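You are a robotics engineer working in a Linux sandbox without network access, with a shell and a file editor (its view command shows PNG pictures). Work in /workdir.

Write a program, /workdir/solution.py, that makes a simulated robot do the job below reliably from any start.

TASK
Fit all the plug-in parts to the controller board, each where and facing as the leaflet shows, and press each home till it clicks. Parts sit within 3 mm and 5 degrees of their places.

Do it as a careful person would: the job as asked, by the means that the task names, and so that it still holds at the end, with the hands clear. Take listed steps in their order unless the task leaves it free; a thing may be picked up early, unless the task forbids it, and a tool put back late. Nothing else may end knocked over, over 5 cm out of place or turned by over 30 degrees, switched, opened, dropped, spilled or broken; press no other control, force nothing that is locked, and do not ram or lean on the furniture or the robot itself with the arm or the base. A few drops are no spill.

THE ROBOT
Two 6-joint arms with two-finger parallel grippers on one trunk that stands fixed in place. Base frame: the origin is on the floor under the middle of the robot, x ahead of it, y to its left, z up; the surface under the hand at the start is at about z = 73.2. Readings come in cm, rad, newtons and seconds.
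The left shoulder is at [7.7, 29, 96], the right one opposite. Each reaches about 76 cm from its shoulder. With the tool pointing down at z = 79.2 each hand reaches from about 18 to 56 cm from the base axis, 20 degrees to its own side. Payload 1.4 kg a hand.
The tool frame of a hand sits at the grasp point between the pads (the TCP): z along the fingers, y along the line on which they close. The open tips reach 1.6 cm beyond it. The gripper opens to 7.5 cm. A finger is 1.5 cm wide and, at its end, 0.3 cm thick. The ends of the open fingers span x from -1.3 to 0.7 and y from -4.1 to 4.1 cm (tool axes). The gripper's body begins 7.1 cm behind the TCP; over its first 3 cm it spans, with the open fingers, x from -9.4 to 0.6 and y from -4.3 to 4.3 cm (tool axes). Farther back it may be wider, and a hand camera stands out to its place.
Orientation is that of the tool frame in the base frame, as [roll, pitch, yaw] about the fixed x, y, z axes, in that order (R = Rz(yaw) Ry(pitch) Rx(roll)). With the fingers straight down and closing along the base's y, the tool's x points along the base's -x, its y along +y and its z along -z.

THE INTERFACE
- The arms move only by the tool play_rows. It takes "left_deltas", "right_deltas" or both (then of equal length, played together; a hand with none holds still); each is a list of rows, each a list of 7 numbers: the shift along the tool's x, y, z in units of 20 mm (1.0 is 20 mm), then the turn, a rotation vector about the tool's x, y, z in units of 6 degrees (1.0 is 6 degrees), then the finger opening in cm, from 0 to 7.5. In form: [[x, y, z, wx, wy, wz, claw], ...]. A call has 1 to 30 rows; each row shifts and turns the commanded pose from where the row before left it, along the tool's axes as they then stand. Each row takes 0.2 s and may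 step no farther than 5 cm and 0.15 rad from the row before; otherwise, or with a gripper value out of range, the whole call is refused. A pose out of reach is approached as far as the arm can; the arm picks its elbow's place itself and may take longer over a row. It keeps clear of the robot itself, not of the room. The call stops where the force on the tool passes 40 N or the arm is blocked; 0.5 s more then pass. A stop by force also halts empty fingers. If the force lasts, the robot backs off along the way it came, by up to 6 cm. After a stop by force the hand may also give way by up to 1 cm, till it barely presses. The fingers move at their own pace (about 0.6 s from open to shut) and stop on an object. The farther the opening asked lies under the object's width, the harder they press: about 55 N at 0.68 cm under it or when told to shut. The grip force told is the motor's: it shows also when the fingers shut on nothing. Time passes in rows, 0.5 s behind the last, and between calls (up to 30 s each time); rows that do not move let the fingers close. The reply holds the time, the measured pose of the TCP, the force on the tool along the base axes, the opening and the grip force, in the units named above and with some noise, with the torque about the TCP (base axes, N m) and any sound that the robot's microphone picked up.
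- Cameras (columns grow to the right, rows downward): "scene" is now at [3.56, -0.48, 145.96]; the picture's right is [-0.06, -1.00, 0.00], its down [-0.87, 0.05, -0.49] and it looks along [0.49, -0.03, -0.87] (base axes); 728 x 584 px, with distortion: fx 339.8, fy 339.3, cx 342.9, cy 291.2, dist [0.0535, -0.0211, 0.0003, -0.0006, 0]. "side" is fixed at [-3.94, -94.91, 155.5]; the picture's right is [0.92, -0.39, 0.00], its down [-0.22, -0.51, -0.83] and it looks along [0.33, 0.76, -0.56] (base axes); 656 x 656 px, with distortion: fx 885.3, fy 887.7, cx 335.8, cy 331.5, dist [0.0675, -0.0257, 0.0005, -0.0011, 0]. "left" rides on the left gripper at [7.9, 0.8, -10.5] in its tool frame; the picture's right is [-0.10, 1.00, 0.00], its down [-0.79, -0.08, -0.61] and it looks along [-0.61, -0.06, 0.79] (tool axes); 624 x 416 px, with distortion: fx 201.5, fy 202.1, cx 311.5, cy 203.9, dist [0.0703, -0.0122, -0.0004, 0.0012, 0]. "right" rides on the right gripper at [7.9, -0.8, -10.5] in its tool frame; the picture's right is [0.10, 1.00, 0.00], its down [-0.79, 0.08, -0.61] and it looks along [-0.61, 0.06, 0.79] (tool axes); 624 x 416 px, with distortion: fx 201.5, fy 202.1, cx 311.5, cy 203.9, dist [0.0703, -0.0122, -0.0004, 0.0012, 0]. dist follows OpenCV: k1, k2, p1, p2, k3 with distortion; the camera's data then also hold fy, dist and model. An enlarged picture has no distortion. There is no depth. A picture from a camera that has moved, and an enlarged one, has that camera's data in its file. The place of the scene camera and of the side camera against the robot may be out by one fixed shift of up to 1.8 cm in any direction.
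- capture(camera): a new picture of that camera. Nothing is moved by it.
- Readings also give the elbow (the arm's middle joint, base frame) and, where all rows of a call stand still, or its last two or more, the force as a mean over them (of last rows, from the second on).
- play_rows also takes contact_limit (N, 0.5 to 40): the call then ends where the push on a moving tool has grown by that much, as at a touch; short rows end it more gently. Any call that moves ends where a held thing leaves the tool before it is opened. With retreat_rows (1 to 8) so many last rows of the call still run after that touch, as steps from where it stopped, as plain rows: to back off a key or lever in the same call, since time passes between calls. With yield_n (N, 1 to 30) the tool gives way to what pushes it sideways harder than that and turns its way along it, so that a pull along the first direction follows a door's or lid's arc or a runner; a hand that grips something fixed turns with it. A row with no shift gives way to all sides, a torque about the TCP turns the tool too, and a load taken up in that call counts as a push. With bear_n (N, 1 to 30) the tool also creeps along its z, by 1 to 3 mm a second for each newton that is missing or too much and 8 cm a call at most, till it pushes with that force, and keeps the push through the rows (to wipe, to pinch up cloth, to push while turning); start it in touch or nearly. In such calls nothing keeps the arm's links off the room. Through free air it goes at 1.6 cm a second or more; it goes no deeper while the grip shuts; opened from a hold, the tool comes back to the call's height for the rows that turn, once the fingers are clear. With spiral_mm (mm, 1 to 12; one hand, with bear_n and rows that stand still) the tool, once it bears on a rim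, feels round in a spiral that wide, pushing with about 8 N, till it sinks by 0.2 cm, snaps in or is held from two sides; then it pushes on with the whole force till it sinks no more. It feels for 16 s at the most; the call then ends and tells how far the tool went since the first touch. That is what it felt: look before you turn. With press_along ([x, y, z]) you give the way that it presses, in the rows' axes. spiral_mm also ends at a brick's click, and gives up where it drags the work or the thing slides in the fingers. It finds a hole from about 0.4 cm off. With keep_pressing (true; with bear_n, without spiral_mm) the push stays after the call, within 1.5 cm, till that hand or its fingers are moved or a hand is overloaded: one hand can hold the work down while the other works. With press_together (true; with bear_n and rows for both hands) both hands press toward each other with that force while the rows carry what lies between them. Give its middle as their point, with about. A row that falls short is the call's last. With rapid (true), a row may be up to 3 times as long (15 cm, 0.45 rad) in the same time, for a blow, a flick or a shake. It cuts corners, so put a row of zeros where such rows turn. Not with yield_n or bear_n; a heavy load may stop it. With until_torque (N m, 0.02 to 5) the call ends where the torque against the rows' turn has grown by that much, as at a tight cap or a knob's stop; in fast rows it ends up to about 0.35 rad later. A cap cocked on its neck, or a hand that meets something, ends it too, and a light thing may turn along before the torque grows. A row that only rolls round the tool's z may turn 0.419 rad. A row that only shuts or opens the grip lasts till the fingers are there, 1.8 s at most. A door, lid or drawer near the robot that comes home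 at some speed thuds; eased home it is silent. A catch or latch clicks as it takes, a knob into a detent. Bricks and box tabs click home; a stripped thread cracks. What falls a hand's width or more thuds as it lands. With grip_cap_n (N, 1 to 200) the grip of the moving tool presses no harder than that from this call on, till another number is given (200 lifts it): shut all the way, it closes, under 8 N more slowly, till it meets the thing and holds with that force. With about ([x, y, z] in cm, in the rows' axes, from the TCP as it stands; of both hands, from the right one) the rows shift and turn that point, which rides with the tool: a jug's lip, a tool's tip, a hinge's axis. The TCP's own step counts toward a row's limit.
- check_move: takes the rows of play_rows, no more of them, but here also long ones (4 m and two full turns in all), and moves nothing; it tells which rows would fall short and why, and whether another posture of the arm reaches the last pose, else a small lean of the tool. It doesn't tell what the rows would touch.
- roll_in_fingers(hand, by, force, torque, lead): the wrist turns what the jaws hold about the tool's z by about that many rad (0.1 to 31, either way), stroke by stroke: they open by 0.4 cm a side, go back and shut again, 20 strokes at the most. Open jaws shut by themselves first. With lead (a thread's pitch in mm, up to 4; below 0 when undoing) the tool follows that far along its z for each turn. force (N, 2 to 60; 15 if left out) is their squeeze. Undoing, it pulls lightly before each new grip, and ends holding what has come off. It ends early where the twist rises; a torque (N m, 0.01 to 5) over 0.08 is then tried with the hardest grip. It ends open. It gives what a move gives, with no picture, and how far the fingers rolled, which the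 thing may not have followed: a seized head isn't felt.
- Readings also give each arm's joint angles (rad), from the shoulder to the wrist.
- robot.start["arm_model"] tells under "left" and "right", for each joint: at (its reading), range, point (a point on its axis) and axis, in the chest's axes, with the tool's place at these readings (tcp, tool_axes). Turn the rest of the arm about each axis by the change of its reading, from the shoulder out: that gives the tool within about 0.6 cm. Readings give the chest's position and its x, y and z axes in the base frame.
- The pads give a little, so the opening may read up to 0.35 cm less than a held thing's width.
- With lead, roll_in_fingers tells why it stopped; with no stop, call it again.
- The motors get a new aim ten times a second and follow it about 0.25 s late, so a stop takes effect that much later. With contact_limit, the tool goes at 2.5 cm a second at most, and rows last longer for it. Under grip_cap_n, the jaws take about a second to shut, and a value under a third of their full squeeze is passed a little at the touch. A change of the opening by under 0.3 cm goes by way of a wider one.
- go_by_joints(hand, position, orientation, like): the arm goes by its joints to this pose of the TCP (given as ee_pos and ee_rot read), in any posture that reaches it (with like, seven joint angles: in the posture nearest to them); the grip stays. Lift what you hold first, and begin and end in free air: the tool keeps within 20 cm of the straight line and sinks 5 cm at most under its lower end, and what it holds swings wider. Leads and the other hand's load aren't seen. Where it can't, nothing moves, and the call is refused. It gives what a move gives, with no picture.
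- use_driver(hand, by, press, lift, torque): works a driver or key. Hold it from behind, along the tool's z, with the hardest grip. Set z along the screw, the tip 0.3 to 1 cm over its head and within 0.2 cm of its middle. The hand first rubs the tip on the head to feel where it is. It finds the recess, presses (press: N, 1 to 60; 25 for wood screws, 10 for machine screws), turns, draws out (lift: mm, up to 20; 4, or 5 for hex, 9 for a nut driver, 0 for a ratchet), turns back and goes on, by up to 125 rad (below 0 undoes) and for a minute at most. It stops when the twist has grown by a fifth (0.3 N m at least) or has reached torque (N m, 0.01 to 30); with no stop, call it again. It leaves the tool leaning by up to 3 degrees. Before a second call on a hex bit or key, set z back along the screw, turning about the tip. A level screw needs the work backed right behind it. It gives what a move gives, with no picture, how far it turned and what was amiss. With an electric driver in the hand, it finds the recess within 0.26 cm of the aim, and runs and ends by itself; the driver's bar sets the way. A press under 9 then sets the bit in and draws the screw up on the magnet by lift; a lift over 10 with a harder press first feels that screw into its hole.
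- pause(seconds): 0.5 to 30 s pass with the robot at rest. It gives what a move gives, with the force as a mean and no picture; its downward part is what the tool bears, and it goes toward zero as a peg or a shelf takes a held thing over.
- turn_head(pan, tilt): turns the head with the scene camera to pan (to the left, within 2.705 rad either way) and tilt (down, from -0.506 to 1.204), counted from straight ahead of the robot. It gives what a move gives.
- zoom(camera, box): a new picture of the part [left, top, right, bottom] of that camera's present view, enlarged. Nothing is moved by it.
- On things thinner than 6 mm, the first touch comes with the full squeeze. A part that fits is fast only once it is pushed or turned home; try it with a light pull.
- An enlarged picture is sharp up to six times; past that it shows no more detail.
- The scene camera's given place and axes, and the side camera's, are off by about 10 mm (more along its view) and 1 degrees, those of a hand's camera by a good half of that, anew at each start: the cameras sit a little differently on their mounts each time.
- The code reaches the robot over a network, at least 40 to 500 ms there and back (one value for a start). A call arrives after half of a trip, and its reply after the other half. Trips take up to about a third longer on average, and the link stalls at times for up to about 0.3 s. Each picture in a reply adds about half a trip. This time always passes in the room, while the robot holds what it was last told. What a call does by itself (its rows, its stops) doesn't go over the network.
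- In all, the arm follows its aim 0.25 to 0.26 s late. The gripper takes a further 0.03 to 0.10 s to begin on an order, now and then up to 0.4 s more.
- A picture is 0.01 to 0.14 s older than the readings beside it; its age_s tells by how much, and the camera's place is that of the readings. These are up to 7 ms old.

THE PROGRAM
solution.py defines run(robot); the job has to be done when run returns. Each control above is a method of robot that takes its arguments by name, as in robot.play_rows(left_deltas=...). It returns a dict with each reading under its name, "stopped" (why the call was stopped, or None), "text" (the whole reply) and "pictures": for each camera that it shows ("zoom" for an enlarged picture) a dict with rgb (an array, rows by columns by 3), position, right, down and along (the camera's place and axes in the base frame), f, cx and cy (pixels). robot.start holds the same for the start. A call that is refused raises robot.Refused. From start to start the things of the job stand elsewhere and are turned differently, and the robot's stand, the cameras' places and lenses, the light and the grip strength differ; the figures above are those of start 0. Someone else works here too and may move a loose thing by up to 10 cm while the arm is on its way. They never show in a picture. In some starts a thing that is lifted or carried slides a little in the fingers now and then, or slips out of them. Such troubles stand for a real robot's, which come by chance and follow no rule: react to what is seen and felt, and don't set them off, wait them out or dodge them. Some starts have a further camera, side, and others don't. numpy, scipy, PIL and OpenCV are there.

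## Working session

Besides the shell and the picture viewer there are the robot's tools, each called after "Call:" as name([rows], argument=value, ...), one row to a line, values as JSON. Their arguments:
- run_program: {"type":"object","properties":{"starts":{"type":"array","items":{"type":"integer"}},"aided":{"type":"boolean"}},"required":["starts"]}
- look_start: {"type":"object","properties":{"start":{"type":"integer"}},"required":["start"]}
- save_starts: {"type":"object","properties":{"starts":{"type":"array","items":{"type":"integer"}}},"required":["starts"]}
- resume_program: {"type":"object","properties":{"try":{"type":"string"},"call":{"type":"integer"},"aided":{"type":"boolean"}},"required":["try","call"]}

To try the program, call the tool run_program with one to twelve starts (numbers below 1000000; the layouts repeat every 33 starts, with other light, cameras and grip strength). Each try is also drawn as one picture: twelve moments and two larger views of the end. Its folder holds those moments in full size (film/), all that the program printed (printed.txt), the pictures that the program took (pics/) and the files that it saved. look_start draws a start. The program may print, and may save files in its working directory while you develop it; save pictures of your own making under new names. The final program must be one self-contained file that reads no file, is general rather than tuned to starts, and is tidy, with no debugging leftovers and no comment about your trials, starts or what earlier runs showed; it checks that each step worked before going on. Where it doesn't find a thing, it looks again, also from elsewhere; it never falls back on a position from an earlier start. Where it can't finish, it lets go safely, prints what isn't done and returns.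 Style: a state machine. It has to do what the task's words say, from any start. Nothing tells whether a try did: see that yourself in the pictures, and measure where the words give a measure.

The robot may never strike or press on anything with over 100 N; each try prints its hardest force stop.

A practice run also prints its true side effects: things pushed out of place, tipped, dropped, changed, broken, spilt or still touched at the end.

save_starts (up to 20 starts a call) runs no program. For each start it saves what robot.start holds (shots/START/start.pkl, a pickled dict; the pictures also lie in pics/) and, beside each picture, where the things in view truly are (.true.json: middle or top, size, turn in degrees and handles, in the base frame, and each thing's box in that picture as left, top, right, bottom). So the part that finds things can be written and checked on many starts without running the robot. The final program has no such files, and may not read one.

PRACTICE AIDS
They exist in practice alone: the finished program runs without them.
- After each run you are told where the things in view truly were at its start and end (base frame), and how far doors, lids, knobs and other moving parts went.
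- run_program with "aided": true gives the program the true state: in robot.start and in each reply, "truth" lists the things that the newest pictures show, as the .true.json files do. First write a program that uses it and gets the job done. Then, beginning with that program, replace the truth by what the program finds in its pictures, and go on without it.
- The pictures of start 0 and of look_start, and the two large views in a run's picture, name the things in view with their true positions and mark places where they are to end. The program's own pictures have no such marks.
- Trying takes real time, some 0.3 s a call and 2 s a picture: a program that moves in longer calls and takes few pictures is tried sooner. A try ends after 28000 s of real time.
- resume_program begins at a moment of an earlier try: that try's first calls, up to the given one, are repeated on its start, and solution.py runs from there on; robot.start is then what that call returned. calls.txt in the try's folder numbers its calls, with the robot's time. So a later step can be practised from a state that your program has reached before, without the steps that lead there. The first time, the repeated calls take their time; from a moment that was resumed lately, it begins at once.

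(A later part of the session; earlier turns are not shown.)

```bash
cd /workdir; cat src/plan.py
```

```text
from finder import *

# ---------------------------------------------------------------- grasps

BACK_OFF = 4.5


class Grasps:
    """Ways to hold a part: the tool's pose G in the part's frame, the middle of the pads' contact there,
    the width held, how poor the hold is, and a family number shared by those that are turned alike."""

    def __init__(self, G, contact, width, cost, family):
        self.G, self.contact, self.width, self.cost, self.family = G, contact, width, cost, family

    def __len__(self):
        return len(self.G)

    def __getitem__(self, index):
        return Grasps(*(a[index] for a in (self.G, self.contact, self.width, self.cost, self.family)))

    def at(self, G):
        """This single grasp with the tool at another pose."""
        return Grasps(G[None], self.contact, self.width, self.cost, self.family)


def placed_points(T, width, points):
    """The x, y and z of gripper points for each of several tool poses and openings."""
    T = T.astype(np.float32)
    spread = T[:, :3, 1:2] * np.asarray(width, np.float32).reshape(-1, 1, 1) / 2
    return (np.concatenate([T[:, :3, :3], spread], 2) @ points.T + T[:, :3, 3:]).transpose(1, 0, 2)


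def tip_places(low, high, axis, R):
    """Places of the TCP for gripping a box along an axis with the tool turned by R, more and less deep."""
    lead = max((k for k in range(3) if k != axis), key=lambda k: abs(R[k, 2]))
    side, way = 3 - axis - lead, np.sign(R[lead, 2])
    corner = max(way * (R[lead, 0] * x + R[lead, 2] * TIP) for x in FINGER[0][1:3])
    pad = R[side] @ (-0.2, 0, TIP - 0.3)
    near = (low if way > 0 else high)[lead]
    extent = high[lead] - low[lead]
    depths = np.unique(np.minimum((0.5, 0.72, 1.0, 1.35), extent - 0.08 if extent > 0.4 else 0.6))
    places = np.zeros((len(depths), 5, 3))
    places[..., axis] = (low[axis] + high[axis]) / 2
    places[..., lead] = near + way * (depths[:, None] - corner)
    places[..., side] = np.linspace(low[side] - 0.1, high[side] + 0.1, 5) - pad
    return places.reshape(-1, 3)


@functools.lru_cache(None)
def grasps_of(kind):
    pad = np.array([(x, 0, z) for z in np.arange(TIP - 0.04, -0.3, -0.08) for x in np.arange(*finger_section(z)[:2], 0.08)])
    found = []
    for spans, axes in kind.grips:
        low, high = np.array(spans[::2]), np.array(spans[1::2])
        for axis, step, flip in itertools.product(axes, range(24), (-1, 1)):
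            across = np.eye(3)[axis]
            R = tool_frame(rot(step * math.pi / 12 * across) @ (0, 0, -1), flip * across)
            for place in tip_places(low, high, axis, R):
                touching = pad @ R.T + place
                touching = touching[np.all((touching > low) & (touching < high), axis=1)]
                area = len(touching) * 0.08 ** 2
                if area > 0.17:
                    found.append((pose(R, place), touching.mean(0), high[axis] - low[axis], 0.25 / min(area, 1.6),
                                  48 * axis + 2 * step + (flip > 0)))
    grasps = Grasps(*map(np.array, zip(*found)))
    x, y, z = placed_points(grasps.G, grasps.width + 0.1, np.vstack([TIP_POINTS, BODY_POINTS]))
    clear = np.ones(len(grasps), bool)
    for (x0, y0, z0), (x1, y1, z1) in zip(kind.model.lo, kind.model.hi):
        if min(x1 - x0, y1 - y0) > 0.1:
            clear &= ~((x > x0) & (x < x1) & (y > y0) & (y < y1) & (z > z0) & (z < z1)).any(1)
    return grasps[clear]


def reach_costs(arm, T):
    """How awkward tool poses are for an arm, the way back from them included; infinite out of its reach."""
    behind = T @ pose(None, (0, 0, -BACK_OFF))
    margin = np.minimum(*(joint_margin(arm.solve(P) - arm.errors[OFFSET]) for P in (T, behind)))
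    return np.where(margin > 0.025, 0.05 / np.maximum(margin, 0.025), np.inf)


def clearance(relief, T, width, points, margin):
    """How high the lowest of some gripper points is above what lies within a margin of it, for each tool pose."""
    x, y, z = placed_points(T, width, points)
    return (z - relief.heights_at(x, y, margin)).min(1)


def opening_for(relief, T, width):
    """The widest opening around a part that there is room for."""
    for spare in (1.3, 1.0, 0.75):
        if clearance(relief, T[None], width + spare, TIP_POINTS, 0.3)[0] > -0.1:
            return min(width + spare, 7.5)
    return width + 0.5


# ---------------------------------------------------------------- passing a part from hand to hand

GIVER_SPARE, TAKER_SPARE = 0.6, 0.9
MEETING_TURNS = Rotation.random(4000, random_state=0).as_matrix()


def gripper_gaps(giver, taker, points):
    """For each pair of grasps: the gap between the giver's gripper and some points of the taker's."""
    T = (np.linalg.inv(giver.G)[:, None] @ taker.G).reshape(-1, 4, 4)
    held = np.repeat(giver.width, len(taker)).astype(np.float32)[:, None]
    swept = points.copy()
    swept[:, 1] += np.where(np.abs(points[:, 1]) > 0, points[:, 3] * TAKER_SPARE / 2, 0)
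    x, y, z = placed_points(T, np.tile(taker.width, len(giver)), swept)
    beside = np.abs(y) - held / 2
    beside -= np.clip(beside, 0, GIVER_SPARE / 2)
    gaps = [hull.gap(x, beside, z) for hull in FINGER_HULLS[1][:1 if points is TIP_POINTS else 3]]
    if points is not TIP_POINTS:
        gaps += [hull.gap(x, y, z) for hull in BODY_HULLS]
    return np.min([gap.min(1) for gap in gaps], axis=0).reshape(len(giver), len(taker))


def share_in_sight(model, watcher, holder):
    """How much of a part the camera of one grasp sees past the gripper of another."""
    V = inv(shifted(pose(tool_frame((-0.5, 0, 0.87), (0, 1, 0))), CAMERA_PLACE + (0, 0, -2))) @ inv(watcher.G[0])
    P = apply(V, (model.outline + model.centre) / 2)
    hulls = gripper_hulls(V @ holder.G[0], holder.width[0])
    return np.mean(np.min([hull.depths(place, P / P[:, 2:]) for hull, place in hulls], axis=0) > P[:, 2] - 1.5)


# ---------------------------------------------------------------- what to do next with a part

class Plan:
    """An arm, its grasp, and what it does with the part then: "fit", "put" or "pass" it, with the part at the pose T."""

    def __init__(self, cost=np.inf, arm=None, grasp=None, action=None, T=None, taker=None, taken=None):
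        self.cost, self.arm, self.grasp, self.action, self.T = cost, arm, grasp, action, T
        self.taker, self.taken = taker, taken


def cheapest(plans):
    return min(plans, key=lambda plan: plan.cost, default=Plan())


class Planner:
    """Finds the easiest way of bringing a part to one of its seats, or just out of the way if it isn't due."""

    PUTTING, PASSING = 2.0, 3.0

    def __init__(self, arms, bench, part, others, seats, due):
        self.arms, self.bench, self.part, self.seats, self.due = arms, bench, part, seats, due
        self.relief = bench.relief.with_things(others)
        self.seat_relief = self.relief if due else bench.relief
        self.grasps = grasps_of(part.kind)
        self.fitting = {arm: self.fit_costs(arm, self.grasps).min(0) for arm in arms}
        self.stages, self.rests, self.meetings = {}, {}, {}

    def costs(self, arm, grasps, T, relief=None):
        """How awkward each grasp is for an arm with the part at the pose T; infinite where it can't be had."""
        relief = relief or self.relief
        tools, costs = T @ grasps.G, np.full(len(grasps), np.inf)
        k = np.flatnonzero((tools[:, 2, 2] < -0.55) & (np.abs(tools[:, 2, 1]) < 0.66))
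        costs[k] = grasps.cost[k] + reach_costs(arm, tools[k])
        k = k[np.isfinite(costs[k])]
        k = k[clearance(relief, tools[k], grasps.width[k], BODY_POINTS, 0.8) > 0.4]
        tools, (x, y, z) = tools[k], placed_points(tools[k], grasps.width[k], TIP_POINTS)
        gaps = [(z - relief.heights_at(x, y, margin)).min(1) for margin in (0.1, 0.3, 0.6)]
        sight = CAMERA_PLACE - (0, 0, TIP)
        slant = np.arccos(np.clip(tools[:, 2, :3] @ sight / np.linalg.norm(sight), -1, 1))
        found = costs[k] + 0.8 * np.arccos(-np.maximum(tools[:, 2, 2], -1)) ** 2 + 1.2 * (slant - 0.82) ** 2
        found += np.where(gaps[0] > 0.03, 0, np.where(gaps[0] > -0.25, 4, np.inf)) + 1.2 * (gaps[1] < 0.03) + 0.3 * (gaps[2] < 0.03)
        found += 0.1 * np.linalg.norm((grasps.contact[k] - self.part.model.centre) @ T[:2, :3].T, axis=1)
        costs[:] = np.inf
        costs[k] = found
        return costs

    def fit_costs(self, arm, grasps):
        """The costs of pressing the part into each of its seats."""
        off_centre = np.linalg.norm(grasps.contact[:, :2] - self.part.kind.feet.mean(0)[:2], axis=1)
        edge_on = (np.abs(grasps.G[:, 1, 1]) > 0.7) * (not self.part.kind.stands)
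        extra = 0.4 * off_centre + 0.3 * edge_on + 1.0 * np.arccos(np.clip(-grasps.G[:, 2, 2], -1, 1)) ** 2
        return np.array([self.costs(arm, grasps, shifted(seat, (0, 0, -0.25)), self.seat_relief) + extra for seat in self.seats])

    def free_places(self, R):
        """Poses in which the part, tilted by R and turned about the upright, lies free on the table."""
        model, bench = self.part.model, self.bench
        free = cv2.distanceTransform((self.relief.heights < bench.table + 0.05).astype(np.uint8), cv2.DIST_L2, 3)
        free = Relief(free * Relief.CELL)
        middles = apply(bench.board.T, np.pad(grid((-30, -17), (31, 16), 2.0).reshape(-1, 2), ((0, 0), (0, 1))))
        middles = middles[middles[:, 0] > 19]
        middles[:, 2] = bench.table - ((model.corners - model.centre) @ R[2]).min()
        body = np.vstack([(model.outline - model.centre) * (share, 1, 1) for share in (0, 0.33, 0.67, 1)])
        places = []
        for yaw in np.arange(8) * math.pi / 4:
            turn = rz(yaw) @ R
            room = free.at(middles[:, None] + body @ turn.T).min(1)
            for arm in self.arms:
                away = np.linalg.norm(middles[:, :2] - (31, 4 * SIDE[arm.hand]), axis=1)
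                costs = np.where(room > 1.0, 2.0 / np.clip(room, 1, 5) + 0.03 * away, np.inf)
                costs += 0.2 * (middles[:, 1] * SIDE[arm.hand] < 0)
                for _ in range(2):
                    k = costs.argmin()
                    if np.isfinite(costs[k]):
                        places.append((costs[k], pose(turn, middles[k] - turn @ model.centre)))
                    costs = np.where(np.linalg.norm(middles - middles[k], axis=1) < 9, np.inf, costs)
        return places

    def stages_for(self, rest):
        """Free places for one way of resting, each with its grasps' costs and the cost of going on from there."""
        if rest not in self.stages:
            self.stages[rest] = []
            for cost, T in self.free_places(self.part.kind.rests[rest]):
                costs = {arm: self.costs(arm, self.grasps, T) for arm in self.arms}
                onward = 12.0
                for arm, other in (self.arms, self.arms[::-1]):
                    passing = costs[arm].min() + self.PASSING + 1 + min(self.fitting[other].min(), self.PUTTING + 4)
                    onward = min(onward, (costs[arm] + self.fitting[arm]).min(), passing if rest else np.inf)
                self.stages[rest].append((T, costs, self.PUTTING + cost + onward))
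        return self.stages[rest]

    def usable_rests(self, T):
        """The ways of resting to consider for a part that lay or lies at the pose T."""
        kind = self.part.kind
        nearest = int(np.argmax([rest[2] @ T[2, :3] for rest in kind.rests]))
        flattest = 1 + int(np.argmin([np.ptp(kind.model.corners @ rest[2]) for rest in kind.rests[1:]]))
        return {0, nearest} if kind.stands else {nearest or flattest, flattest}

    def put_costs(self, arm, grasps, rests):
        """For each grasp the least cost of putting the part down and going on, and the pose in which it does so."""
        stages = [stage for rest in rests for stage in self.stages_for(rest)]
        if not stages:
            return np.full(len(grasps), np.inf), [None] * len(grasps)
        costs = np.array([(known[arm] if grasps is self.grasps else self.costs(arm, grasps, T)) + onward
                          for T, known, onward in stages])
        return costs.min(0), [stages[k][0] for k in costs.argmin(0)]

    def meeting(self, giver, given, taker, taken):
        """The cost of the best pose of the part for passing it between two grasps, and that pose."""
        key = giver.hand, given.family[0], taken.family[0]
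        if key not in self.meetings:
            model, found = self.part.model, [(np.inf, None)]
            for middle in ((29, 0, 13), (36, 0, 13), (30, 0, 19), (38, 0, 19), (34, 0, 26)):
                T = np.tile(np.eye(4), (len(MEETING_TURNS), 1, 1))
                T[:, :3, :3] = MEETING_TURNS
                T[:, :3, 3] = middle - MEETING_TURNS @ model.centre + (0, 0, self.bench.table)
                A, B = T @ given.G[0], T @ taken.G[0]
                k = np.flatnonzero(((A - B)[:, 1] @ (*-WRIST_TO_TCP, 1)) * SIDE[giver.hand] > 13)
                costs = reach_costs(giver, A[k]) + reach_costs(taker, B[k]) + 0.03 * (middle[2] - 13)
                for i in np.argsort(costs)[:20]:
                    if clearance(self.relief, np.array([A[k[i]], B[k[i]]]), 5.0, BODY_POINTS, 2.0).min() > 2.5:
                        found.append((costs[i], T[k[i]]))
                        break
            self.meetings[key] = min(found, key=lambda f: f[0])
        return self.meetings[key]

    def passing(self, giver, grasps, before, taker, after, limit):
        """The best plan under a limit that passes the part on, given the costs before and after for each grasp."""
        def families(grasps, costs):
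            groups = [np.flatnonzero((grasps.family == f) & np.isfinite(costs)) for f in np.unique(grasps.family[np.isfinite(costs)])]
            return [(costs[k].min(), grasps[k], costs[k]) for k in groups]

        pairs = [(a[0] + b[0] + self.PASSING, a[1:], b[1:]) for a in families(grasps, before) for b in families(self.grasps, after)
                 if a[1].G[0, :3, 2] @ b[1].G[0, :3, 2] < 0.6]
        best = Plan(limit)
        for least, (given, cost_given), (taken, cost_taken) in sorted(pairs, key=lambda p: p[0])[:400]:
            if least + 0.7 > best.cost:
                break
            if gripper_gaps(given[:1], taken[:1], BODY_POINTS)[0, 0] < -0.8:
                continue
            gaps = gripper_gaps(given, taken, TIP_POINTS)
            costs = np.where(gaps > 0.03, 0.2 / (np.clip(gaps, 0, 0.5) + 0.05), np.inf) + cost_given[:, None] + cost_taken
            i, j = np.unravel_index(costs.argmin(), costs.shape)
            a, b, cost = given[[i]], taken[[j]], costs[i, j] + self.PASSING
            if cost + 0.3 > best.cost or gripper_gaps(a, b, BODY_POINTS)[0, 0] < 0.8:
                continue
            awkward, T = self.meeting(giver, a, taker, b)
            cost += awkward + 3.0 * (1 - share_in_sight(self.part.model, b, a))
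            if cost < best.cost:
                best = Plan(cost, giver, a, "pass", T, taker, b)
        return best if best.arm else Plan()

    def plan(self, starts, lay):
        """The best plan. starts holds arms, grasps and the costs of getting them; lay is how the part last lay."""
        plans = []
        for arm, grasps, before in starts if self.due else ():
            costs = self.fit_costs(arm, grasps) + before
            seat, k = np.unravel_index(costs.argmin(), costs.shape)
            plans.append(Plan(costs[seat, k], arm, grasps[[k]], "fit", self.seats[seat]))
        least = min(before.min() for _, _, before in starts) + min(costs.min() for costs in self.fitting.values())
        if cheapest(plans).cost < least + 3.0:
            return cheapest(plans)
        rests = self.usable_rests(lay)
        for arm, grasps, before in starts:
            costs, places = self.put_costs(arm, grasps, rests)
            k = np.argmin(costs + before)
            plans.append(Plan(costs[k] + before[k], arm, grasps[[k]], "put", places[k]))
        for arm, grasps, before in starts:
            taker = self.arms[arm is self.arms[0]]
            after = self.put_costs(taker, self.grasps, rests)[0]
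            after = np.minimum(after, self.fitting[taker]) if self.due else after
            plans.append(self.passing(arm, grasps, before, taker, after, cheapest(plans).cost))
        return cheapest(plans)

    def pick_up(self, bias=None):
        """The best plan from where the part lies; bias(arm, grasps) gives further costs."""
        T = self.part.T
        return self.plan([(arm, self.grasps, self.costs(arm, self.grasps, T) + (bias(arm, self.grasps) if bias else 0))
                          for arm in self.arms], T)

    def snatch(self):
        """The best plan that grips the part across whichever way there is room, to set it down in the open."""
        T, model = self.part.T, self.part.model
        corners, found = apply(T, model.corners), []
        height = max(corners[:, 2].min() + 0.08, corners[:, 2].max() - 1.2)
        for yaw, lean, aside in itertools.product(np.arange(24) * math.pi / 12, (0.0, 0.25, 0.5), (-0.6, -0.3, 0.0, 0.3, 0.6)):
            R = rz(yaw) @ ry(math.pi - lean)
            across = corners @ R[:, 1]
            tip = self.part.middle + aside * rz(yaw)[:, 0]
            tip += R[:, 1] * ((across.max() + across.min()) / 2 - tip @ R[:, 1])
            tip[2] = height + 0.54 * math.sin(lean)
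            if np.ptp(across) < 6.5:
                found.append((inv(T) @ pose(R, tip - R @ (-0.09, 0, TIP)), model.centre, np.ptp(across),
                              1.5 * abs(aside) + np.ptp(across) + lean, -1))
        plans, grasps = [], Grasps(*map(np.array, zip(*found)))
        for arm in self.arms:
            costs = self.costs(arm, grasps, T)
            grasp = grasps[[costs.argmin()]]
            plans += [Plan(costs.min() + cost + self.costs(arm, grasp, place)[0], arm, grasp, "drop", place)
                      for cost, place in self.free_places(T[:3, :3])]
        return cheapest(plans)

    def set_down(self, arm, grasp):
        """The best plan that sets a held part down, however it then lies."""
        plans = []
        for lean in (0.0, 0.4):
            for cost, place in self.free_places(ry(math.pi - lean) @ grasp.G[0, :3, :3].T):
                tool = place @ grasp.G
                place = shifted(place, (0, 0, max(0.1 - clearance(self.relief, tool, grasp.width, TIP_POINTS, 0.1)[0], 0)))
                plans.append(Plan(cost + self.costs(arm, grasp, place)[0], arm, grasp, "drop", place))
        return cheapest(plans)

    def carry_on(self, arm, grasp, lay):
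        """The best plan for the part in an arm's grasp."""
        return self.plan([(arm, grasp, np.zeros(1))], lay)


# ---------------------------------------------------------------- the way out for a part that is stuck in the board

class WayOut:
    """The easiest ways between the sockets to the board's edge, in the board's frame."""

    CELL, LOW, HIGH = 0.2, np.array([-14.0, -11.0]), np.array([14.0, 11.0])
    MOVES = [(i, j) for i in (-1, 0, 1) for j in (-1, 0, 1) if i or j]

    def __init__(self, relief, board, size):
        spots = grid(self.LOW, self.HIGH, self.CELL).transpose(1, 0, 2)
        heights = relief.at(apply(board, np.pad(spots, ((0, 0), (0, 0), (0, 1)))), 0.1) - board[2, 3]
        room = cv2.distanceTransform((heights < 0.2).astype(np.uint8), cv2.DIST_L2, 5) * self.CELL
        below = np.linalg.norm(spots[:, :, None] - STANDOFFS, axis=3).min(2)
        toll = 1 + 25 * np.maximum(1.35 - room, 0) ** 2 + 25 * np.maximum(1.8 - below, 0) ** 2
        self.costs = np.where((np.abs(spots) - BOARD.hi[0, :2]).max(2) > size + 0.6, 0.0, 1e6)
        for _ in range(150):
            for move in self.MOVES:
                self.costs = np.minimum(self.costs, np.roll(self.costs, move, (0, 1)) + toll * math.hypot(*move))

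    def heading(self, point):
        """The way to go from a point."""
        start = cell = np.clip(((point[:2] - self.LOW) / self.CELL).round().astype(int), 6, np.array(self.costs.shape) - 7)
        for _ in range(5):
            if self.costs[tuple(cell)] > 0:
                cell = cell + min(self.MOVES, key=lambda move: self.costs[tuple(cell + move)])
        return unit(np.append(cell - start + 0.01 * point[:2] / (9, 6), 0))
```

```bash
cd /workdir; cat src/job.py src/dev.py
```

```text
from moves import *

# ---------------------------------------------------------------- the job's states

class Job:
    """Each state does one step, checks it and gives the next state."""

    TRIES = 10

    def __init__(self, robot):
        self.robot = robot
        self.arms = [Arm(robot, hand) for hand in SIDE]
        self.loose = [Part(KINDS[name]) for _, name, _ in STEPS]
        self.fitted, self.given_up = {}, set()
        self.tries = [0] * len(STEPS)
        self.bench = self.calibration = self.board_model = self.head_view = None
        self.step = self.part = self.due = self.planner = self.plan = self.hold = self.seen = None

    def run(self):
        state = self.begin
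        while state is not None:
            try:
                state = state()
            except Trouble as trouble:
                print("Trying again:", trouble)
                state = self.recover

    # ------------------------------------------------------------ helpers

    def other(self, arm):
        return self.arms[arm is self.arms[0]]

    def others(self, part):
        return [p for p in self.loose + list(self.fitted.values()) if p is not part and p.T is not None]

    def seats(self, step):
        seat = self.bench.board.T @ pose(None, STEPS[step][2])
        return [seat, seat @ pose(rz(math.pi))][:1 + KINDS[STEPS[step][1]].reversible]

    def step_of(self, part):
        """The first open step for a part's kind."""
        return next(k for k, step in enumerate(STEPS) if step[1] == part.kind.name and k not in self.fitted)

    def planner_for(self, part, due, without=None):
        others = [p for p in self.others(part) if p is not without]
        return Planner(self.arms, self.bench, part, others, self.seats(self.step_of(part)), due)

    def travel(self, arm, goal, **options):
        held = self.hold if self.hold is not None and self.hold.arm is arm else None
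        relief = self.bench.relief.with_things(self.others(self.hold and self.hold.part))
        if held:
            options["load"] = held.load
        travel(arm, self.other(arm), relief, self.bench.table, goal, pace=1.2 if held else 1.8, **options)

    def park(self, arm):
        if np.abs(arm.joints - PARK).max() > 0.2:
            self.travel(arm, forward(arm.hand, PARK), rest=0)

    def over_board(self, part, margin):
        P = apply(inv(self.bench.board.T) @ part.T, part.model.points(*part.model.edge_points(0.5)[:2]))
        return bool(np.all(np.abs(P[:, :2]) < BOARD.hi[0, :2] + margin, axis=1).any())

    def stuck(self, part):
        """Whether a part reaches both over and under the board."""
        heights = apply(part.T, part.model.corners)[:, 2] - self.bench.board.T[2, 3]
        return self.over_board(part, 0.1) and heights.min() < -0.5 and heights.max() > 0

    def rested(self, part, T):
        """A pose as a hand sees it, brought to the height of what the part lies on."""
        corners = apply(T, part.model.corners)
        gap = (corners[:, 2] - self.bench.relief.at(corners)).min()
        return shifted(T, -UP * gap) if abs(gap) < 0.55 else T

    def survey(self):
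        """Take the head camera's enlarged picture of the bench and find the board in it."""
        for pan, tilt in ((0.0, 1.05), (0.0, 0.95), (0.25, 1.1), (-0.25, 1.1)):
            self.robot.turn_head(pan=pan, tilt=tilt)
            lens, tiles = self.robot.start["pictures"]["scene"], []
            half = np.array(lens["rgb"].shape[1::-1]) / SURVEY_F / 2
            for middle in itertools.product((-0.6, -0.19, 0.22, 0.63), (-0.135, 0.2)):
                frame = np.concatenate([middle - half, middle + half]) * lens["f"] + [lens["cx"], lens["cy"]] * 2
                tiles.append(Picture.of(self.robot.zoom(camera="scene", box=frame.round().astype(int).tolist())["pictures"]["zoom"]))
            picture = stitch(tiles)
            board = find_board(picture) if self.head_view is None else self.board_again(picture)
            if board.support > 0.4:
                if self.head_view is None:
                    self.gains = white_gains(picture, board.T)
                picture.balance(self.gains)
                self.head_view = picture, board.T
                return True
        return False

    def board_again(self, picture):
        earlier, C = self.head_view
        return find_near(self.board_model, picture, inv(picture.T) @ earlier.T @ C, 12, prior=information(0.01, 0.5), pixels=4.0)

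    # ------------------------------------------------------------ getting ready

    def begin(self):
        for arm in self.arms:
            arm.jump(PARK)
        if not self.survey():
            print("The board is not to be seen.")
            return self.finish
        picture, C = self.head_view
        T = picture.T @ C
        board = pose(rz(math.atan2(T[1, 0], T[0, 0])), (*T[:2, 3], TABLE_GUESS + BOARD_HEIGHT))
        self.bench, self.board_model = Bench(picture, board @ inv(C), board), BOARD
        self.calibration = Calibration(self.arms, board)
        return self.calibrate

    def calibrate(self):
        """Learn each arm's errors from views of the board."""
        for arm in self.arms:
            good, gains = 0, []
            for k, view in enumerate(board_views(arm, self.bench)):
                self.travel(arm, view, rest=2)
                picture = arm.look(None, 2.4)
                if k == 0:
                    arm.find_fingers([picture])
                    arm.add_fingers(picture)
                turns = (0,) if good > 1 else (0, -0.06, 0.06, -0.12, 0.12)
                got = find_near(BOARD, picture, inv(arm.camera()) @ self.calibration.board, 30 if good > 1 else 90, turns)
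                if got.support > 0.5:
                    self.calibration.add(arm, picture, got)
                    gains.append(white_gains(picture, got.T))
                    good += 1
                if good == 4:
                    break
            arm.gains = np.median([g for g in gains if g is not None] or [1.0], axis=0)
            self.park(arm)
        self.calibration.fix_board()
        picture, C = self.head_view
        self.bench = Bench(picture, self.calibration.board @ inv(C), self.calibration.board)
        return self.find_parts

    def look_around(self):
        for arm in self.arms:
            self.park(arm)
        self.survey()
        return self.find_parts

    def find_parts(self):
        """Keep the loose parts that still lie where they were, and search for the others."""
        picture, C = self.head_view
        sweep = Sweep(picture, self.bench.board.T @ inv(C), self.bench, list(self.fitted.values()), 85.0)
        for part in self.loose:
            if part.T is not None and not sweep.confirm(part):
                part.T = None
        sweep.find([part for part in self.loose if part.T is None])
        return self.choose

    # ------------------------------------------------------------ choosing

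    def choose(self):
        """First clear the board of loose parts, then take the leaflet's next step."""
        open_steps = [k for k in range(len(STEPS)) if k not in self.fitted and k not in self.given_up]
        if not open_steps:
            return self.finish
        self.step = open_steps[0]
        name, kind, _ = STEPS[self.step]
        if self.tries[self.step] >= self.TRIES:
            self.given_up.add(self.step)
            return self.choose
        placed = [part for part in self.loose if part.T is not None]
        in_the_way = [part for part in placed if self.over_board(part, 0.5) and part.moves < 6]
        if in_the_way:
            self.part, self.due = max(in_the_way, key=lambda p: p.middle[2] - 9 * self.stuck(p) - 3 * p.moves), False
            self.part.moves += 1
            return self.approach
        parts = [part for part in placed if part.kind.name == kind]
        if not parts:
            self.tries[self.step] += 1
            return self.look_around
        self.part, self.due = min(parts, key=lambda p: self.planner_for(p, True).pick_up().cost), True
        return self.approach

    def plan_pick(self):
        """The plan for the chosen part; if it can't be had, one for the part that is in its way."""
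        def walkable(arm, grasps):
            tools = self.part.T @ grasps.G
            off_centre = np.linalg.norm(apply(self.part.T, grasps.contact)[:, :2] - self.part.middle[:2], axis=1)
            return 8 * (1 + tools[:, 2, 2]) + 2 * off_centre + 2 * grasps.cost + 3 * (np.abs(arm.solve(tools)[:, 5]) > 1.6)

        self.planner = self.planner_for(self.part, self.due)
        plan = self.planner.pick_up(walkable if self.stuck(self.part) else None)
        if plan.cost < np.inf:
            return plan
        near = [p for p in self.others(self.part) if p in self.loose and p.moves < 6]
        for blocker in sorted(near, key=lambda p: np.linalg.norm(p.middle - self.part.middle) - p.model.radius):
            if self.planner_for(self.part, self.due, blocker).pick_up().cost < np.inf:
                planner = self.planner_for(blocker, False)
                plan = planner.pick_up()
                if plan.cost < np.inf:
                    self.part, self.due, self.planner = blocker, False, planner
                    blocker.moves += 1
                    return plan
        return self.planner.snatch()

    # ------------------------------------------------------------ picking up

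    def approach(self):
        """Bring a hand before the part and look at it from there, till the grasp suits what is seen."""
        self.plan = self.plan_pick()
        for _ in range(4):
            if self.plan.cost == np.inf:
                raise Trouble("no way to pick up the " + self.part.kind.name)
            part, arm, grasp = self.part, self.plan.arm, self.plan.grasp
            self.park(self.other(arm))
            tool = part.T @ grasp.G[0]
            self.travel(arm, back(tool, BACK_OFF), claw=min(grasp.width[0] + 1.3, 7.5), rest=2)
            self.seen = locate(arm, part, self.bench, self.others(part))
            if self.seen is None:
                part.ghosts.append(part.middle)
                part.T = None
                raise Trouble("the %s isn't where it was" % part.kind.name)
            part.T, part.ghosts = self.rested(part, self.seen), []
            self.plan = self.plan_pick()
            if self.part is part and self.plan.arm is arm:
                better = part.T @ self.plan.grasp.G[0]
                if angle_between(better, tool) < 0.65 and np.linalg.norm(better[:3, 3] - tool[:3, 3]) < 4:
                    return self.grasp
                if self.plan.action != "drop" and grasp.family[0] >= 0 and angle_between(part.T @ grasp.G[0], tool) < 0.3:
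                    self.plan = self.planner.plan([(arm, grasp, self.planner.costs(arm, grasp, part.T))], part.T)
                    if self.plan.cost < np.inf:
                        return self.grasp
                    self.plan = self.plan_pick()
        raise Trouble("no steady view of the " + self.part.kind.name)

    def grasp(self):
        part, arm, grasp, relief = self.part, self.plan.arm, self.plan.grasp, self.planner.relief
        planned, tool = part.T @ grasp.G[0], self.seen @ grasp.G[0]
        claw = opening_for(relief, planned, grasp.width[0])
        depth = TIP - apply(inv(grasp.G[0]), grasp.contact[0])[2]
        arm.reach(back(tool, 2 * depth + 0.6), 0.12 if claw < grasp.width[0] + 0.9 else 0.3, claw=claw)
        floor = clearance(relief, planned[None], claw, TIP_POINTS, 0.0)[0]
        touch_floor = floor < 0.16 and depth < 0.25
        arm.reach(shifted(tool, -UP * 0.3 * touch_floor), 0.6 if touch_floor else 0.15, pace=0.5)
        arm.grip(0.0, 4)
        if arm.width < min(grasp.width[0] - 0.6, 0.7):
            raise Trouble("the fingers missed the " + part.kind.name)
        self.hold = Hold(arm, part, grasp, self.seen)
        return self.loosen if self.stuck(part) else self.lift

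    def lift(self):
        arm = self.hold.arm
        start = arm.tool
        if self.plan.action == "drop" and self.over_board(self.part, 0.3) and self.part.middle[2] < self.bench.board.T[2, 3]:
            board = self.bench.board.T
            beyond = apply(inv(board), self.part.middle)[:2]
            k = int(np.argmax(np.abs(beyond) - BOARD.hi[0, :2]))
            arm.reach(shifted(start, 1.2 * np.sign(beyond[k]) * board[:3, k] + 0.3 * UP), pace=0.4)
        arm.reach(shifted(arm.tool, 3.5 * UP), pace=0.6)
        if arm.tool[2, 3] < start[2, 3] + 1.2:
            if self.over_board(self.part, 0.5):
                return self.loosen
            raise Trouble("the %s doesn't come up" % self.part.kind.name)
        return self.put_down if self.plan.action == "drop" else self.inspect

    def loosen(self):
        """Walk a part that is stuck in the board out over its edge, twisting it to and fro under a push."""
        arm, board = self.hold.arm, self.bench.board.T
        way = WayOut(self.planner.relief, board, np.linalg.norm(self.part.model.high[:2]))
        tool, contact = arm.tool, apply(inv(self.hold.G), self.hold.grasp.contact[0])
        start = apply(tool, contact)
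        for stroke in range(70):
            here = apply(arm.tool, contact)
            if here[2] > start[2] + 0.7:
                arm.reach(shifted(arm.tool, 2.5 * UP), pace=0.6)
                return self.inspect
            if arm.width < 0.6 * self.hold.width:
                break
            twisted = turned(tool, UP * 0.33 * (-1) ** stroke, start)
            q = arm.solve(shifted(twisted, (*(here - start)[:2], 0)))
            heading = board[:3, :3] @ way.heading(apply(inv(board), here))
            near_edge = (np.abs(apply(inv(board), here)[:2]) - BOARD.hi[0, :2]).max() > 0
            arm.push(q, here, 7 * heading + 8 * UP if near_edge else 12 * heading)
        self.part.T = self.hold.T
        self.hold = None
        raise Trouble("the %s is still stuck" % self.part.kind.name)

    def inspect(self):
        """See how the part lies in the fingers, and decide what to do with it."""
        hold = self.hold
        if not hold.see(hold.arm.look(apply(hold.T, self.part.model.centre), zoom_for(self.part.model, 15))):
            raise Trouble("the %s isn't in the fingers as it should be" % self.part.kind.name)
        self.plan = self.planner.carry_on(hold.arm, hold.grasp.at(hold.G), hold.lay)
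        if self.plan.cost == np.inf:
            raise Trouble("no way on with the " + self.part.kind.name)
        return {"fit": self.align, "put": self.put_down, "pass": self.pass_over}[self.plan.action]

    # ------------------------------------------------------------ putting down and passing on

    def put_down(self):
        hold, arm = self.hold, self.hold.arm
        tool = self.plan.T @ hold.G
        self.travel(arm, shifted(tool, 2 * UP))
        arm.reach(shifted(tool, -0.3 * UP), pace=0.35)
        self.part.T = self.rested(self.part, hold.T)
        self.let_go(arm, opening_for(self.planner.relief, tool, hold.width + 0.1))
        self.tries[self.step] += 0.5 * self.due
        return self.choose

    def let_go(self, arm, claw):
        arm.play([arm.aim] * 4, np.linspace(arm.width + 0.35, claw, 4))
        self.hold = None
        arm.reach(back(arm.tool, 1.5), pace=0.4, rest=0)
        arm.reach(back(arm.tool, BACK_OFF - 1.5))

    def pass_over(self):
        hold, giver, taker, taken, model = self.hold, self.plan.arm, self.plan.taker, self.plan.taken, self.part.model
        self.travel(giver, self.plan.T @ hold.G)
        if not hold.see(giver.look(apply(hold.T, model.centre), zoom_for(model, 15))):
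            raise Trouble("the %s has slipped" % self.part.kind.name)
        T = hold.T
        self.travel(taker, back(T @ taken.G[0], BACK_OFF), claw=min(taken.width[0] + TAKER_SPARE, 7.5), rest=2)
        depth = TIP - apply(inv(taken.G[0]), taken.contact[0])[2]
        for reach, distance in ((1.2, 2 * depth + 0.7), (0.4, 0.0)):
            picture = taker.look(apply(T, model.centre), zoom_for(model, 17))
            V, fingers = inv(taker.camera()), picture.blockers
            picture.blockers = fingers + gripper_hulls(V @ T @ hold.G, giver.width)
            C = best_shift(model, picture, V @ T, reach * picture.f / 17)
            picture.blockers = fingers + gripper_hulls(C @ hold.G, giver.width)
            got = fit(model, [(picture, np.eye(4))], C, (7, 4, 3, 2, 2), (C, information(0.02, 0.25)))
            if got.support < 0.33:
                raise Trouble("the other hand doesn't see the " + self.part.kind.name)
            T = taker.camera() @ got.T
            taker.reach(back(T @ taken.G[0], distance), 0.12, pace=0.5)
        taker.grip(0.0, 4)
        if taker.width < taken.width[0] - 0.6:
            raise Trouble("the other hand missed the " + self.part.kind.name)
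        passed = Hold(taker, self.part, taken, T)
        passed.lay = hold.lay
        self.let_go(giver, hold.width + GIVER_SPARE + 0.1)
        self.hold = passed
        self.park(giver)
        return self.inspect

    # ------------------------------------------------------------ fitting

    def sight(self, reach, learn=False):
        """Look at the held part and the board together. Gives the pose of the part's seat as this arm sees it."""
        hold, arm, model = self.hold, self.hold.arm, self.part.model
        picture = arm.look((apply(hold.T, model.centre) + 2 * self.plan.T[:3, 3]) / 3, zoom_for(model, 16))
        if not hold.see(picture):
            raise Trouble("the %s has slipped" % self.part.kind.name)
        C = inv(arm.camera()) @ self.seen @ inv(self.plan.T) @ self.bench.board.T
        got = board_in(self.board_model, picture, C, apply(inv(self.bench.board.T), self.plan.T[:3, 3]), reach)
        if got.support < 0.3:
            raise Trouble("the board is hidden")
        self.seen = arm.camera() @ got.T @ inv(self.bench.board.T) @ self.plan.T
        return inv(self.seen) @ hold.T

    def align(self):
        """Set the pins lightly on the socket, again and again till the picture shows them in its mouth."""
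        hold, arm, kind = self.hold, self.hold.arm, self.part.kind
        self.seen = self.plan.T
        self.travel(arm, self.seen @ pose(None, UP * (kind.depth + 1.2)) @ hold.G, rest=2)
        self.sight(0.8)
        for attempt in range(12):
            rim = self.seen @ pose(None, UP * kind.depth)
            arm.reach(shifted(rim, 0.45 * UP) @ hold.G, 0.25, pace=0.5)
            self.q = land(hold, rim)
            arm.push(self.q, hold.T[:3, 3], -7 * UP)
            off = self.sight(0.4)
            misses = np.abs(apply(off, kind.feet) - kind.feet)[:, :2].max(0)
            if (misses < 0.1).all():
                return self.press
            arm.reach(shifted(arm.tool, 1.0 * UP), pace=0.6, rest=0)
        raise Trouble("the %s doesn't find its socket" % kind.name)

    def press(self):
        hold, arm = self.hold, self.hold.arm
        clicked = False
        for force in (14, 19, 24, 29, 34):
            clicked = "snap" in arm.push(self.q, hold.T[:3, 3], -force * UP)
            if clicked or arm.reply["stopped"]:
                break
        self.sight(0.4)
        arm.push(arm.joints if arm.reply["stopped"] else arm.solve(self.seen @ hold.G), hold.T[:3, 3], -1 * UP, 1)
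        if not clicked:
            arm.reach(shifted(arm.tool, 2.0 * UP), pace=0.6)
            self.tries[self.step] += 2
            if self.tries[self.step] >= self.TRIES:
                raise Trouble("the %s doesn't click" % self.part.kind.name)
            return self.align
        self.let_go(arm, opening_for(self.planner.relief, self.plan.T @ hold.G, hold.width + 0.1))
        return self.verify

    def verify(self):
        """See that the part stays home with the fingers off it."""
        part, arm = self.part, self.plan.arm
        picture = arm.look(self.plan.T[:3, 3], zoom_for(part.model, 19))
        C = inv(arm.camera()) @ self.seen
        got = find_near(part.model, picture, C, 12, prior=information(0.03, 0.15))
        picture.blockers.append((part.model, got.T))
        place = apply(inv(self.bench.board.T), self.plan.T[:3, 3])
        board = board_in(self.board_model, picture, C @ inv(self.plan.T) @ self.bench.board.T, place, 0.3)
        off = inv(self.plan.T) @ self.bench.board.T @ inv(board.T) @ got.T
        part.T = self.plan.T @ off
        if got.support < 0.33 or np.linalg.norm(off[:3, 3]) > 0.4 or angle_between(off, np.eye(4)) > 0.1:
            raise Trouble("the %s isn't home" % part.kind.name)
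        part.T = self.plan.T
        self.loose.remove(part)
        self.fitted[self.step] = part
        self.board_model = board_with([STEPS[k] for k in self.fitted])
        print("Fitted the %s (%s)." % (part.kind.name, STEPS[self.step][0]))
        return self.choose

    # ------------------------------------------------------------ trouble, and the end

    def recover(self):
        """Set down what is held, get the hands clear and look afresh."""
        self.tries[self.step] += 1
        if self.hold is not None:
            hold, arm = self.hold, self.hold.arm
            self.park(self.other(arm))
            arm.reach(shifted(arm.tool, 2.5 * UP))
            self.part.T = None
            self.plan = self.planner.set_down(arm, hold.grasp.at(hold.G))
            if self.plan.cost < np.inf:
                self.put_down()
            else:
                self.let_go(arm, min(hold.width + 1.5, 7.5))
        for arm in self.arms:
            if arm.tool[2, 3] < self.bench.table + 5.5:
                arm.grip(min(max(arm.claw, arm.width + 0.7), 7.5))
                arm.reach(back(arm.tool, 3.0), pace=0.6)
        return self.look_around

    def finish(self):
        if self.bench is not None:
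            for arm in self.arms:
                self.park(arm)
        for k, (name, kind, _) in enumerate(STEPS):
            if k not in self.fitted:
                print("Not done: the %s (%s)." % (kind, name))


def run(robot):
    Job(robot).run()
"""Development wrapper: logs states, plans and looks; may limit the steps."""
import sys,time,pickle,traceback
import job,moves
from job import *
np.set_printoptions(precision=2,suppress=True,linewidth=200)
class Spy:
    def __init__(s,r): s.r=r;s.n=0;s.start=r.start;s.Refused=r.Refused;s.t=0;s.real={}
    def __getattr__(s,k):
        f=getattr(s.r,k)
        def g(**a):
            t0=time.time();rep=f(**a);s.n+=1;s.t=rep.get('t',s.t);s.real[k]=s.real.get(k,0)+time.time()-t0
            if rep.get('stopped') or rep.get('heard'): print('   #%d'%s.n,k,'STOP',rep.get('stopped'),'HEARD',rep.get('heard'))
            extra=[x for x in rep if x not in KNOWN and not x.startswith(('left_','right_')) and 'times;' not in x]
            if extra: print('   #%d extra'%s.n,{x:rep[x] for x in extra})
            return rep
        return g
KNOWN={'stopped','text','t','chest position','chest axes','head pan, tilt','pictures','taken','heard'}
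def gs(g):
    f=int(g.family[0]);ph=(f%48//2)*15;ph-=360*(ph>180)
    return '%s%+d%s tip%s'%('xy?'[f//48],ph,'-+'[f%2],apply(g.G[0],[-.09,0,1.6]).round(2).tolist())
def ps(p):
    if not np.isfinite(p.cost): return 'NONE'
    return '%.1f %s %s %s'%(p.cost,p.arm.hand[0],gs(p.grasp),p.action)+(' > '+gs(p.taken) if p.action=='pass' else '')+(' %s'%(p.T[:3,3].round()) if p.action!='fit' else '')
def pe(a,b,c=np.zeros(3)):
    e=pose_error(a,b,c);return '%s %s'%(np.degrees(e[:3]).round(1),e[3:])
LOG=[]
def wrap_fn(owner,name,after,before=None):
    f=getattr(owner,name)
    def g(*a,**k):
        pre=before(*a,**k) if before else None
        r=f(*a,**k);after(r,pre,*a,**k);return r
    g.__name__=name;setattr(owner,name,g)
def main(robot,skip=(),clear=True,only_clear=False,limit=2400):
    cv2.setNumThreads(1)
    spy=Spy(robot);J=Job(spy);J.given_up=set(skip);t0=time.time();c0=time.process_time()
    if not clear:
        for p in J.loose: p.moves=6
    def look(r,pre,arm,*a,**k):
        r.n=spy.n;LOG.append(dict(n=spy.n,hand=arm.hand,camera=arm.camera(),mount=arm.camera_on_tool(),width=arm.width,gains=arm.gains,state=J.now,kind=J.part and J.part.kind.name,T=J.part and J.part.T,C=J.hold and J.hold.C,grasp=J.hold and J.hold.grasp,seen=J.seen,seat=J.plan and J.plan.T,fitted=list(J.fitted),others=[(p.kind.name,p.T) for p in J.others(J.part)]))
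    wrap_fn(Arm,'look',look)
    def see(r,pre,h,p): print('   #%d hold %.2f w%.2f'%(spy.n,h.support,h.arm.width),pe(h.arm.camera_on_tool()@h.C,h.arm.camera_on_tool()@pre,h.grasp.contact[0]));LOG[-1]['C2']=h.C
    wrap_fn(Hold,'see',see,lambda h,p:h.C)
    def loc(r,pre,arm,part,*a): print('   #%d locate %.2f'%(spy.n,part.score),None if r is None else pe(r,part.T,part.model.centre));LOG[-1]['found']=r
    wrap_fn(job,'locate',loc)
    def bd(r,pre,m,p,C,place,reach): print('   #%d board %.2f'%(spy.n,r.support),pe(r.T,C,place));LOG[-1]['board']=r.T
    wrap_fn(job,'board_in',bd)
    wrap_fn(Job,'sight',lambda r,pre,*a,**k:print('      off',r[:3,3]-[0,0,J.part.kind.depth],np.degrees(rotvec(r)).round(1),'F',J.hold.arm.force.round()))
    wrap_fn(Job,'plan_pick',lambda r,pre,*a:print('   plan',ps(r)))
    wrap_fn(Planner,'carry_on',lambda r,pre,*a:print('   next',ps(r)))
    wrap_fn(Arm,'reach',lambda r,pre,arm,goal,within=np.inf,**k:within<9 and print('   reach %d calls'%(spy.n-pre),(inv(goal)@arm.tool)[:3,3]),lambda *a,**k:spy.n)
    wrap_fn(Arm,'creep',lambda r,pre,*a:print('   creep',r,spy.n-pre),lambda *a:spy.n)
    wrap_fn(Arm,'find_fingers',lambda r,pre,*a:print('   fingers',r))
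    wrap_fn(Calibration,'add',lambda r,pre,c,arm,p,got:print('   #%d cal %.2f'%(spy.n,got.support),pre),lambda c,arm,p,got:pe(got.T,inv(arm.camera())@c.board,BOARD.centre))
    def pushed(r,pre,arm,q,point,F,*a):
        if J.now=='loosen': print('   stroke',apply(inv(J.bench.board.T),arm.tool@[0,0,1.2,1]if 0 else apply(arm.tool,[0,0,1.2])),'yaw %.0f'%np.degrees(np.arctan2(arm.tool[1,1],arm.tool[0,1])),'w',arm.width,'tq',arm.reply[arm.hand+'_wrist_torque'][2])
        if J.now=='press': print('   push',F[2],arm.force.round(),r)
    wrap_fn(Arm,'push',pushed)
    state=J.begin
    try:
        while state is not None and spy.t<limit:
            J.now=state.__name__
            if J.now=='approach' and only_clear and J.due: break
            print('[%d t%.0f r%.0f] %s'%(spy.n,spy.t,time.time()-t0,J.now),J.part.kind.name if J.part and J.now!='choose' else '')
            try: state=state()
            except Trouble as e: print('TROUBLE',e);TR.append('%d:%s'%(spy.n,e));state=J.recover
            if J.now=='find_parts':
                for p in J.loose: print('   ',p.kind.name,None if p.T is None else '%s tilt %.0f yaw %.0f score %.2f'%(p.middle.round(1),np.degrees(np.arccos(np.clip(p.T[2,2],-1,1))),np.degrees(np.arctan2(p.T[1,0],p.T[0,0])),p.score))
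    except Exception: traceback.print_exc(file=sys.stdout)
    if J.bench: J.bench.view=None
    pickle.dump(dict(log=LOG,bench=J.bench,errors=[a.errors for a in J.arms]),open('log.pkl','wb'))
    print('\n'*3+'real %.0f cpu %.0f sim %.0f calls %d'%(time.time()-t0,time.process_time()-c0,spy.t,spy.n),{k:round(v) for k,v in spy.real.items()},'fitted',sorted(J.fitted),TR)
TR=[]
```

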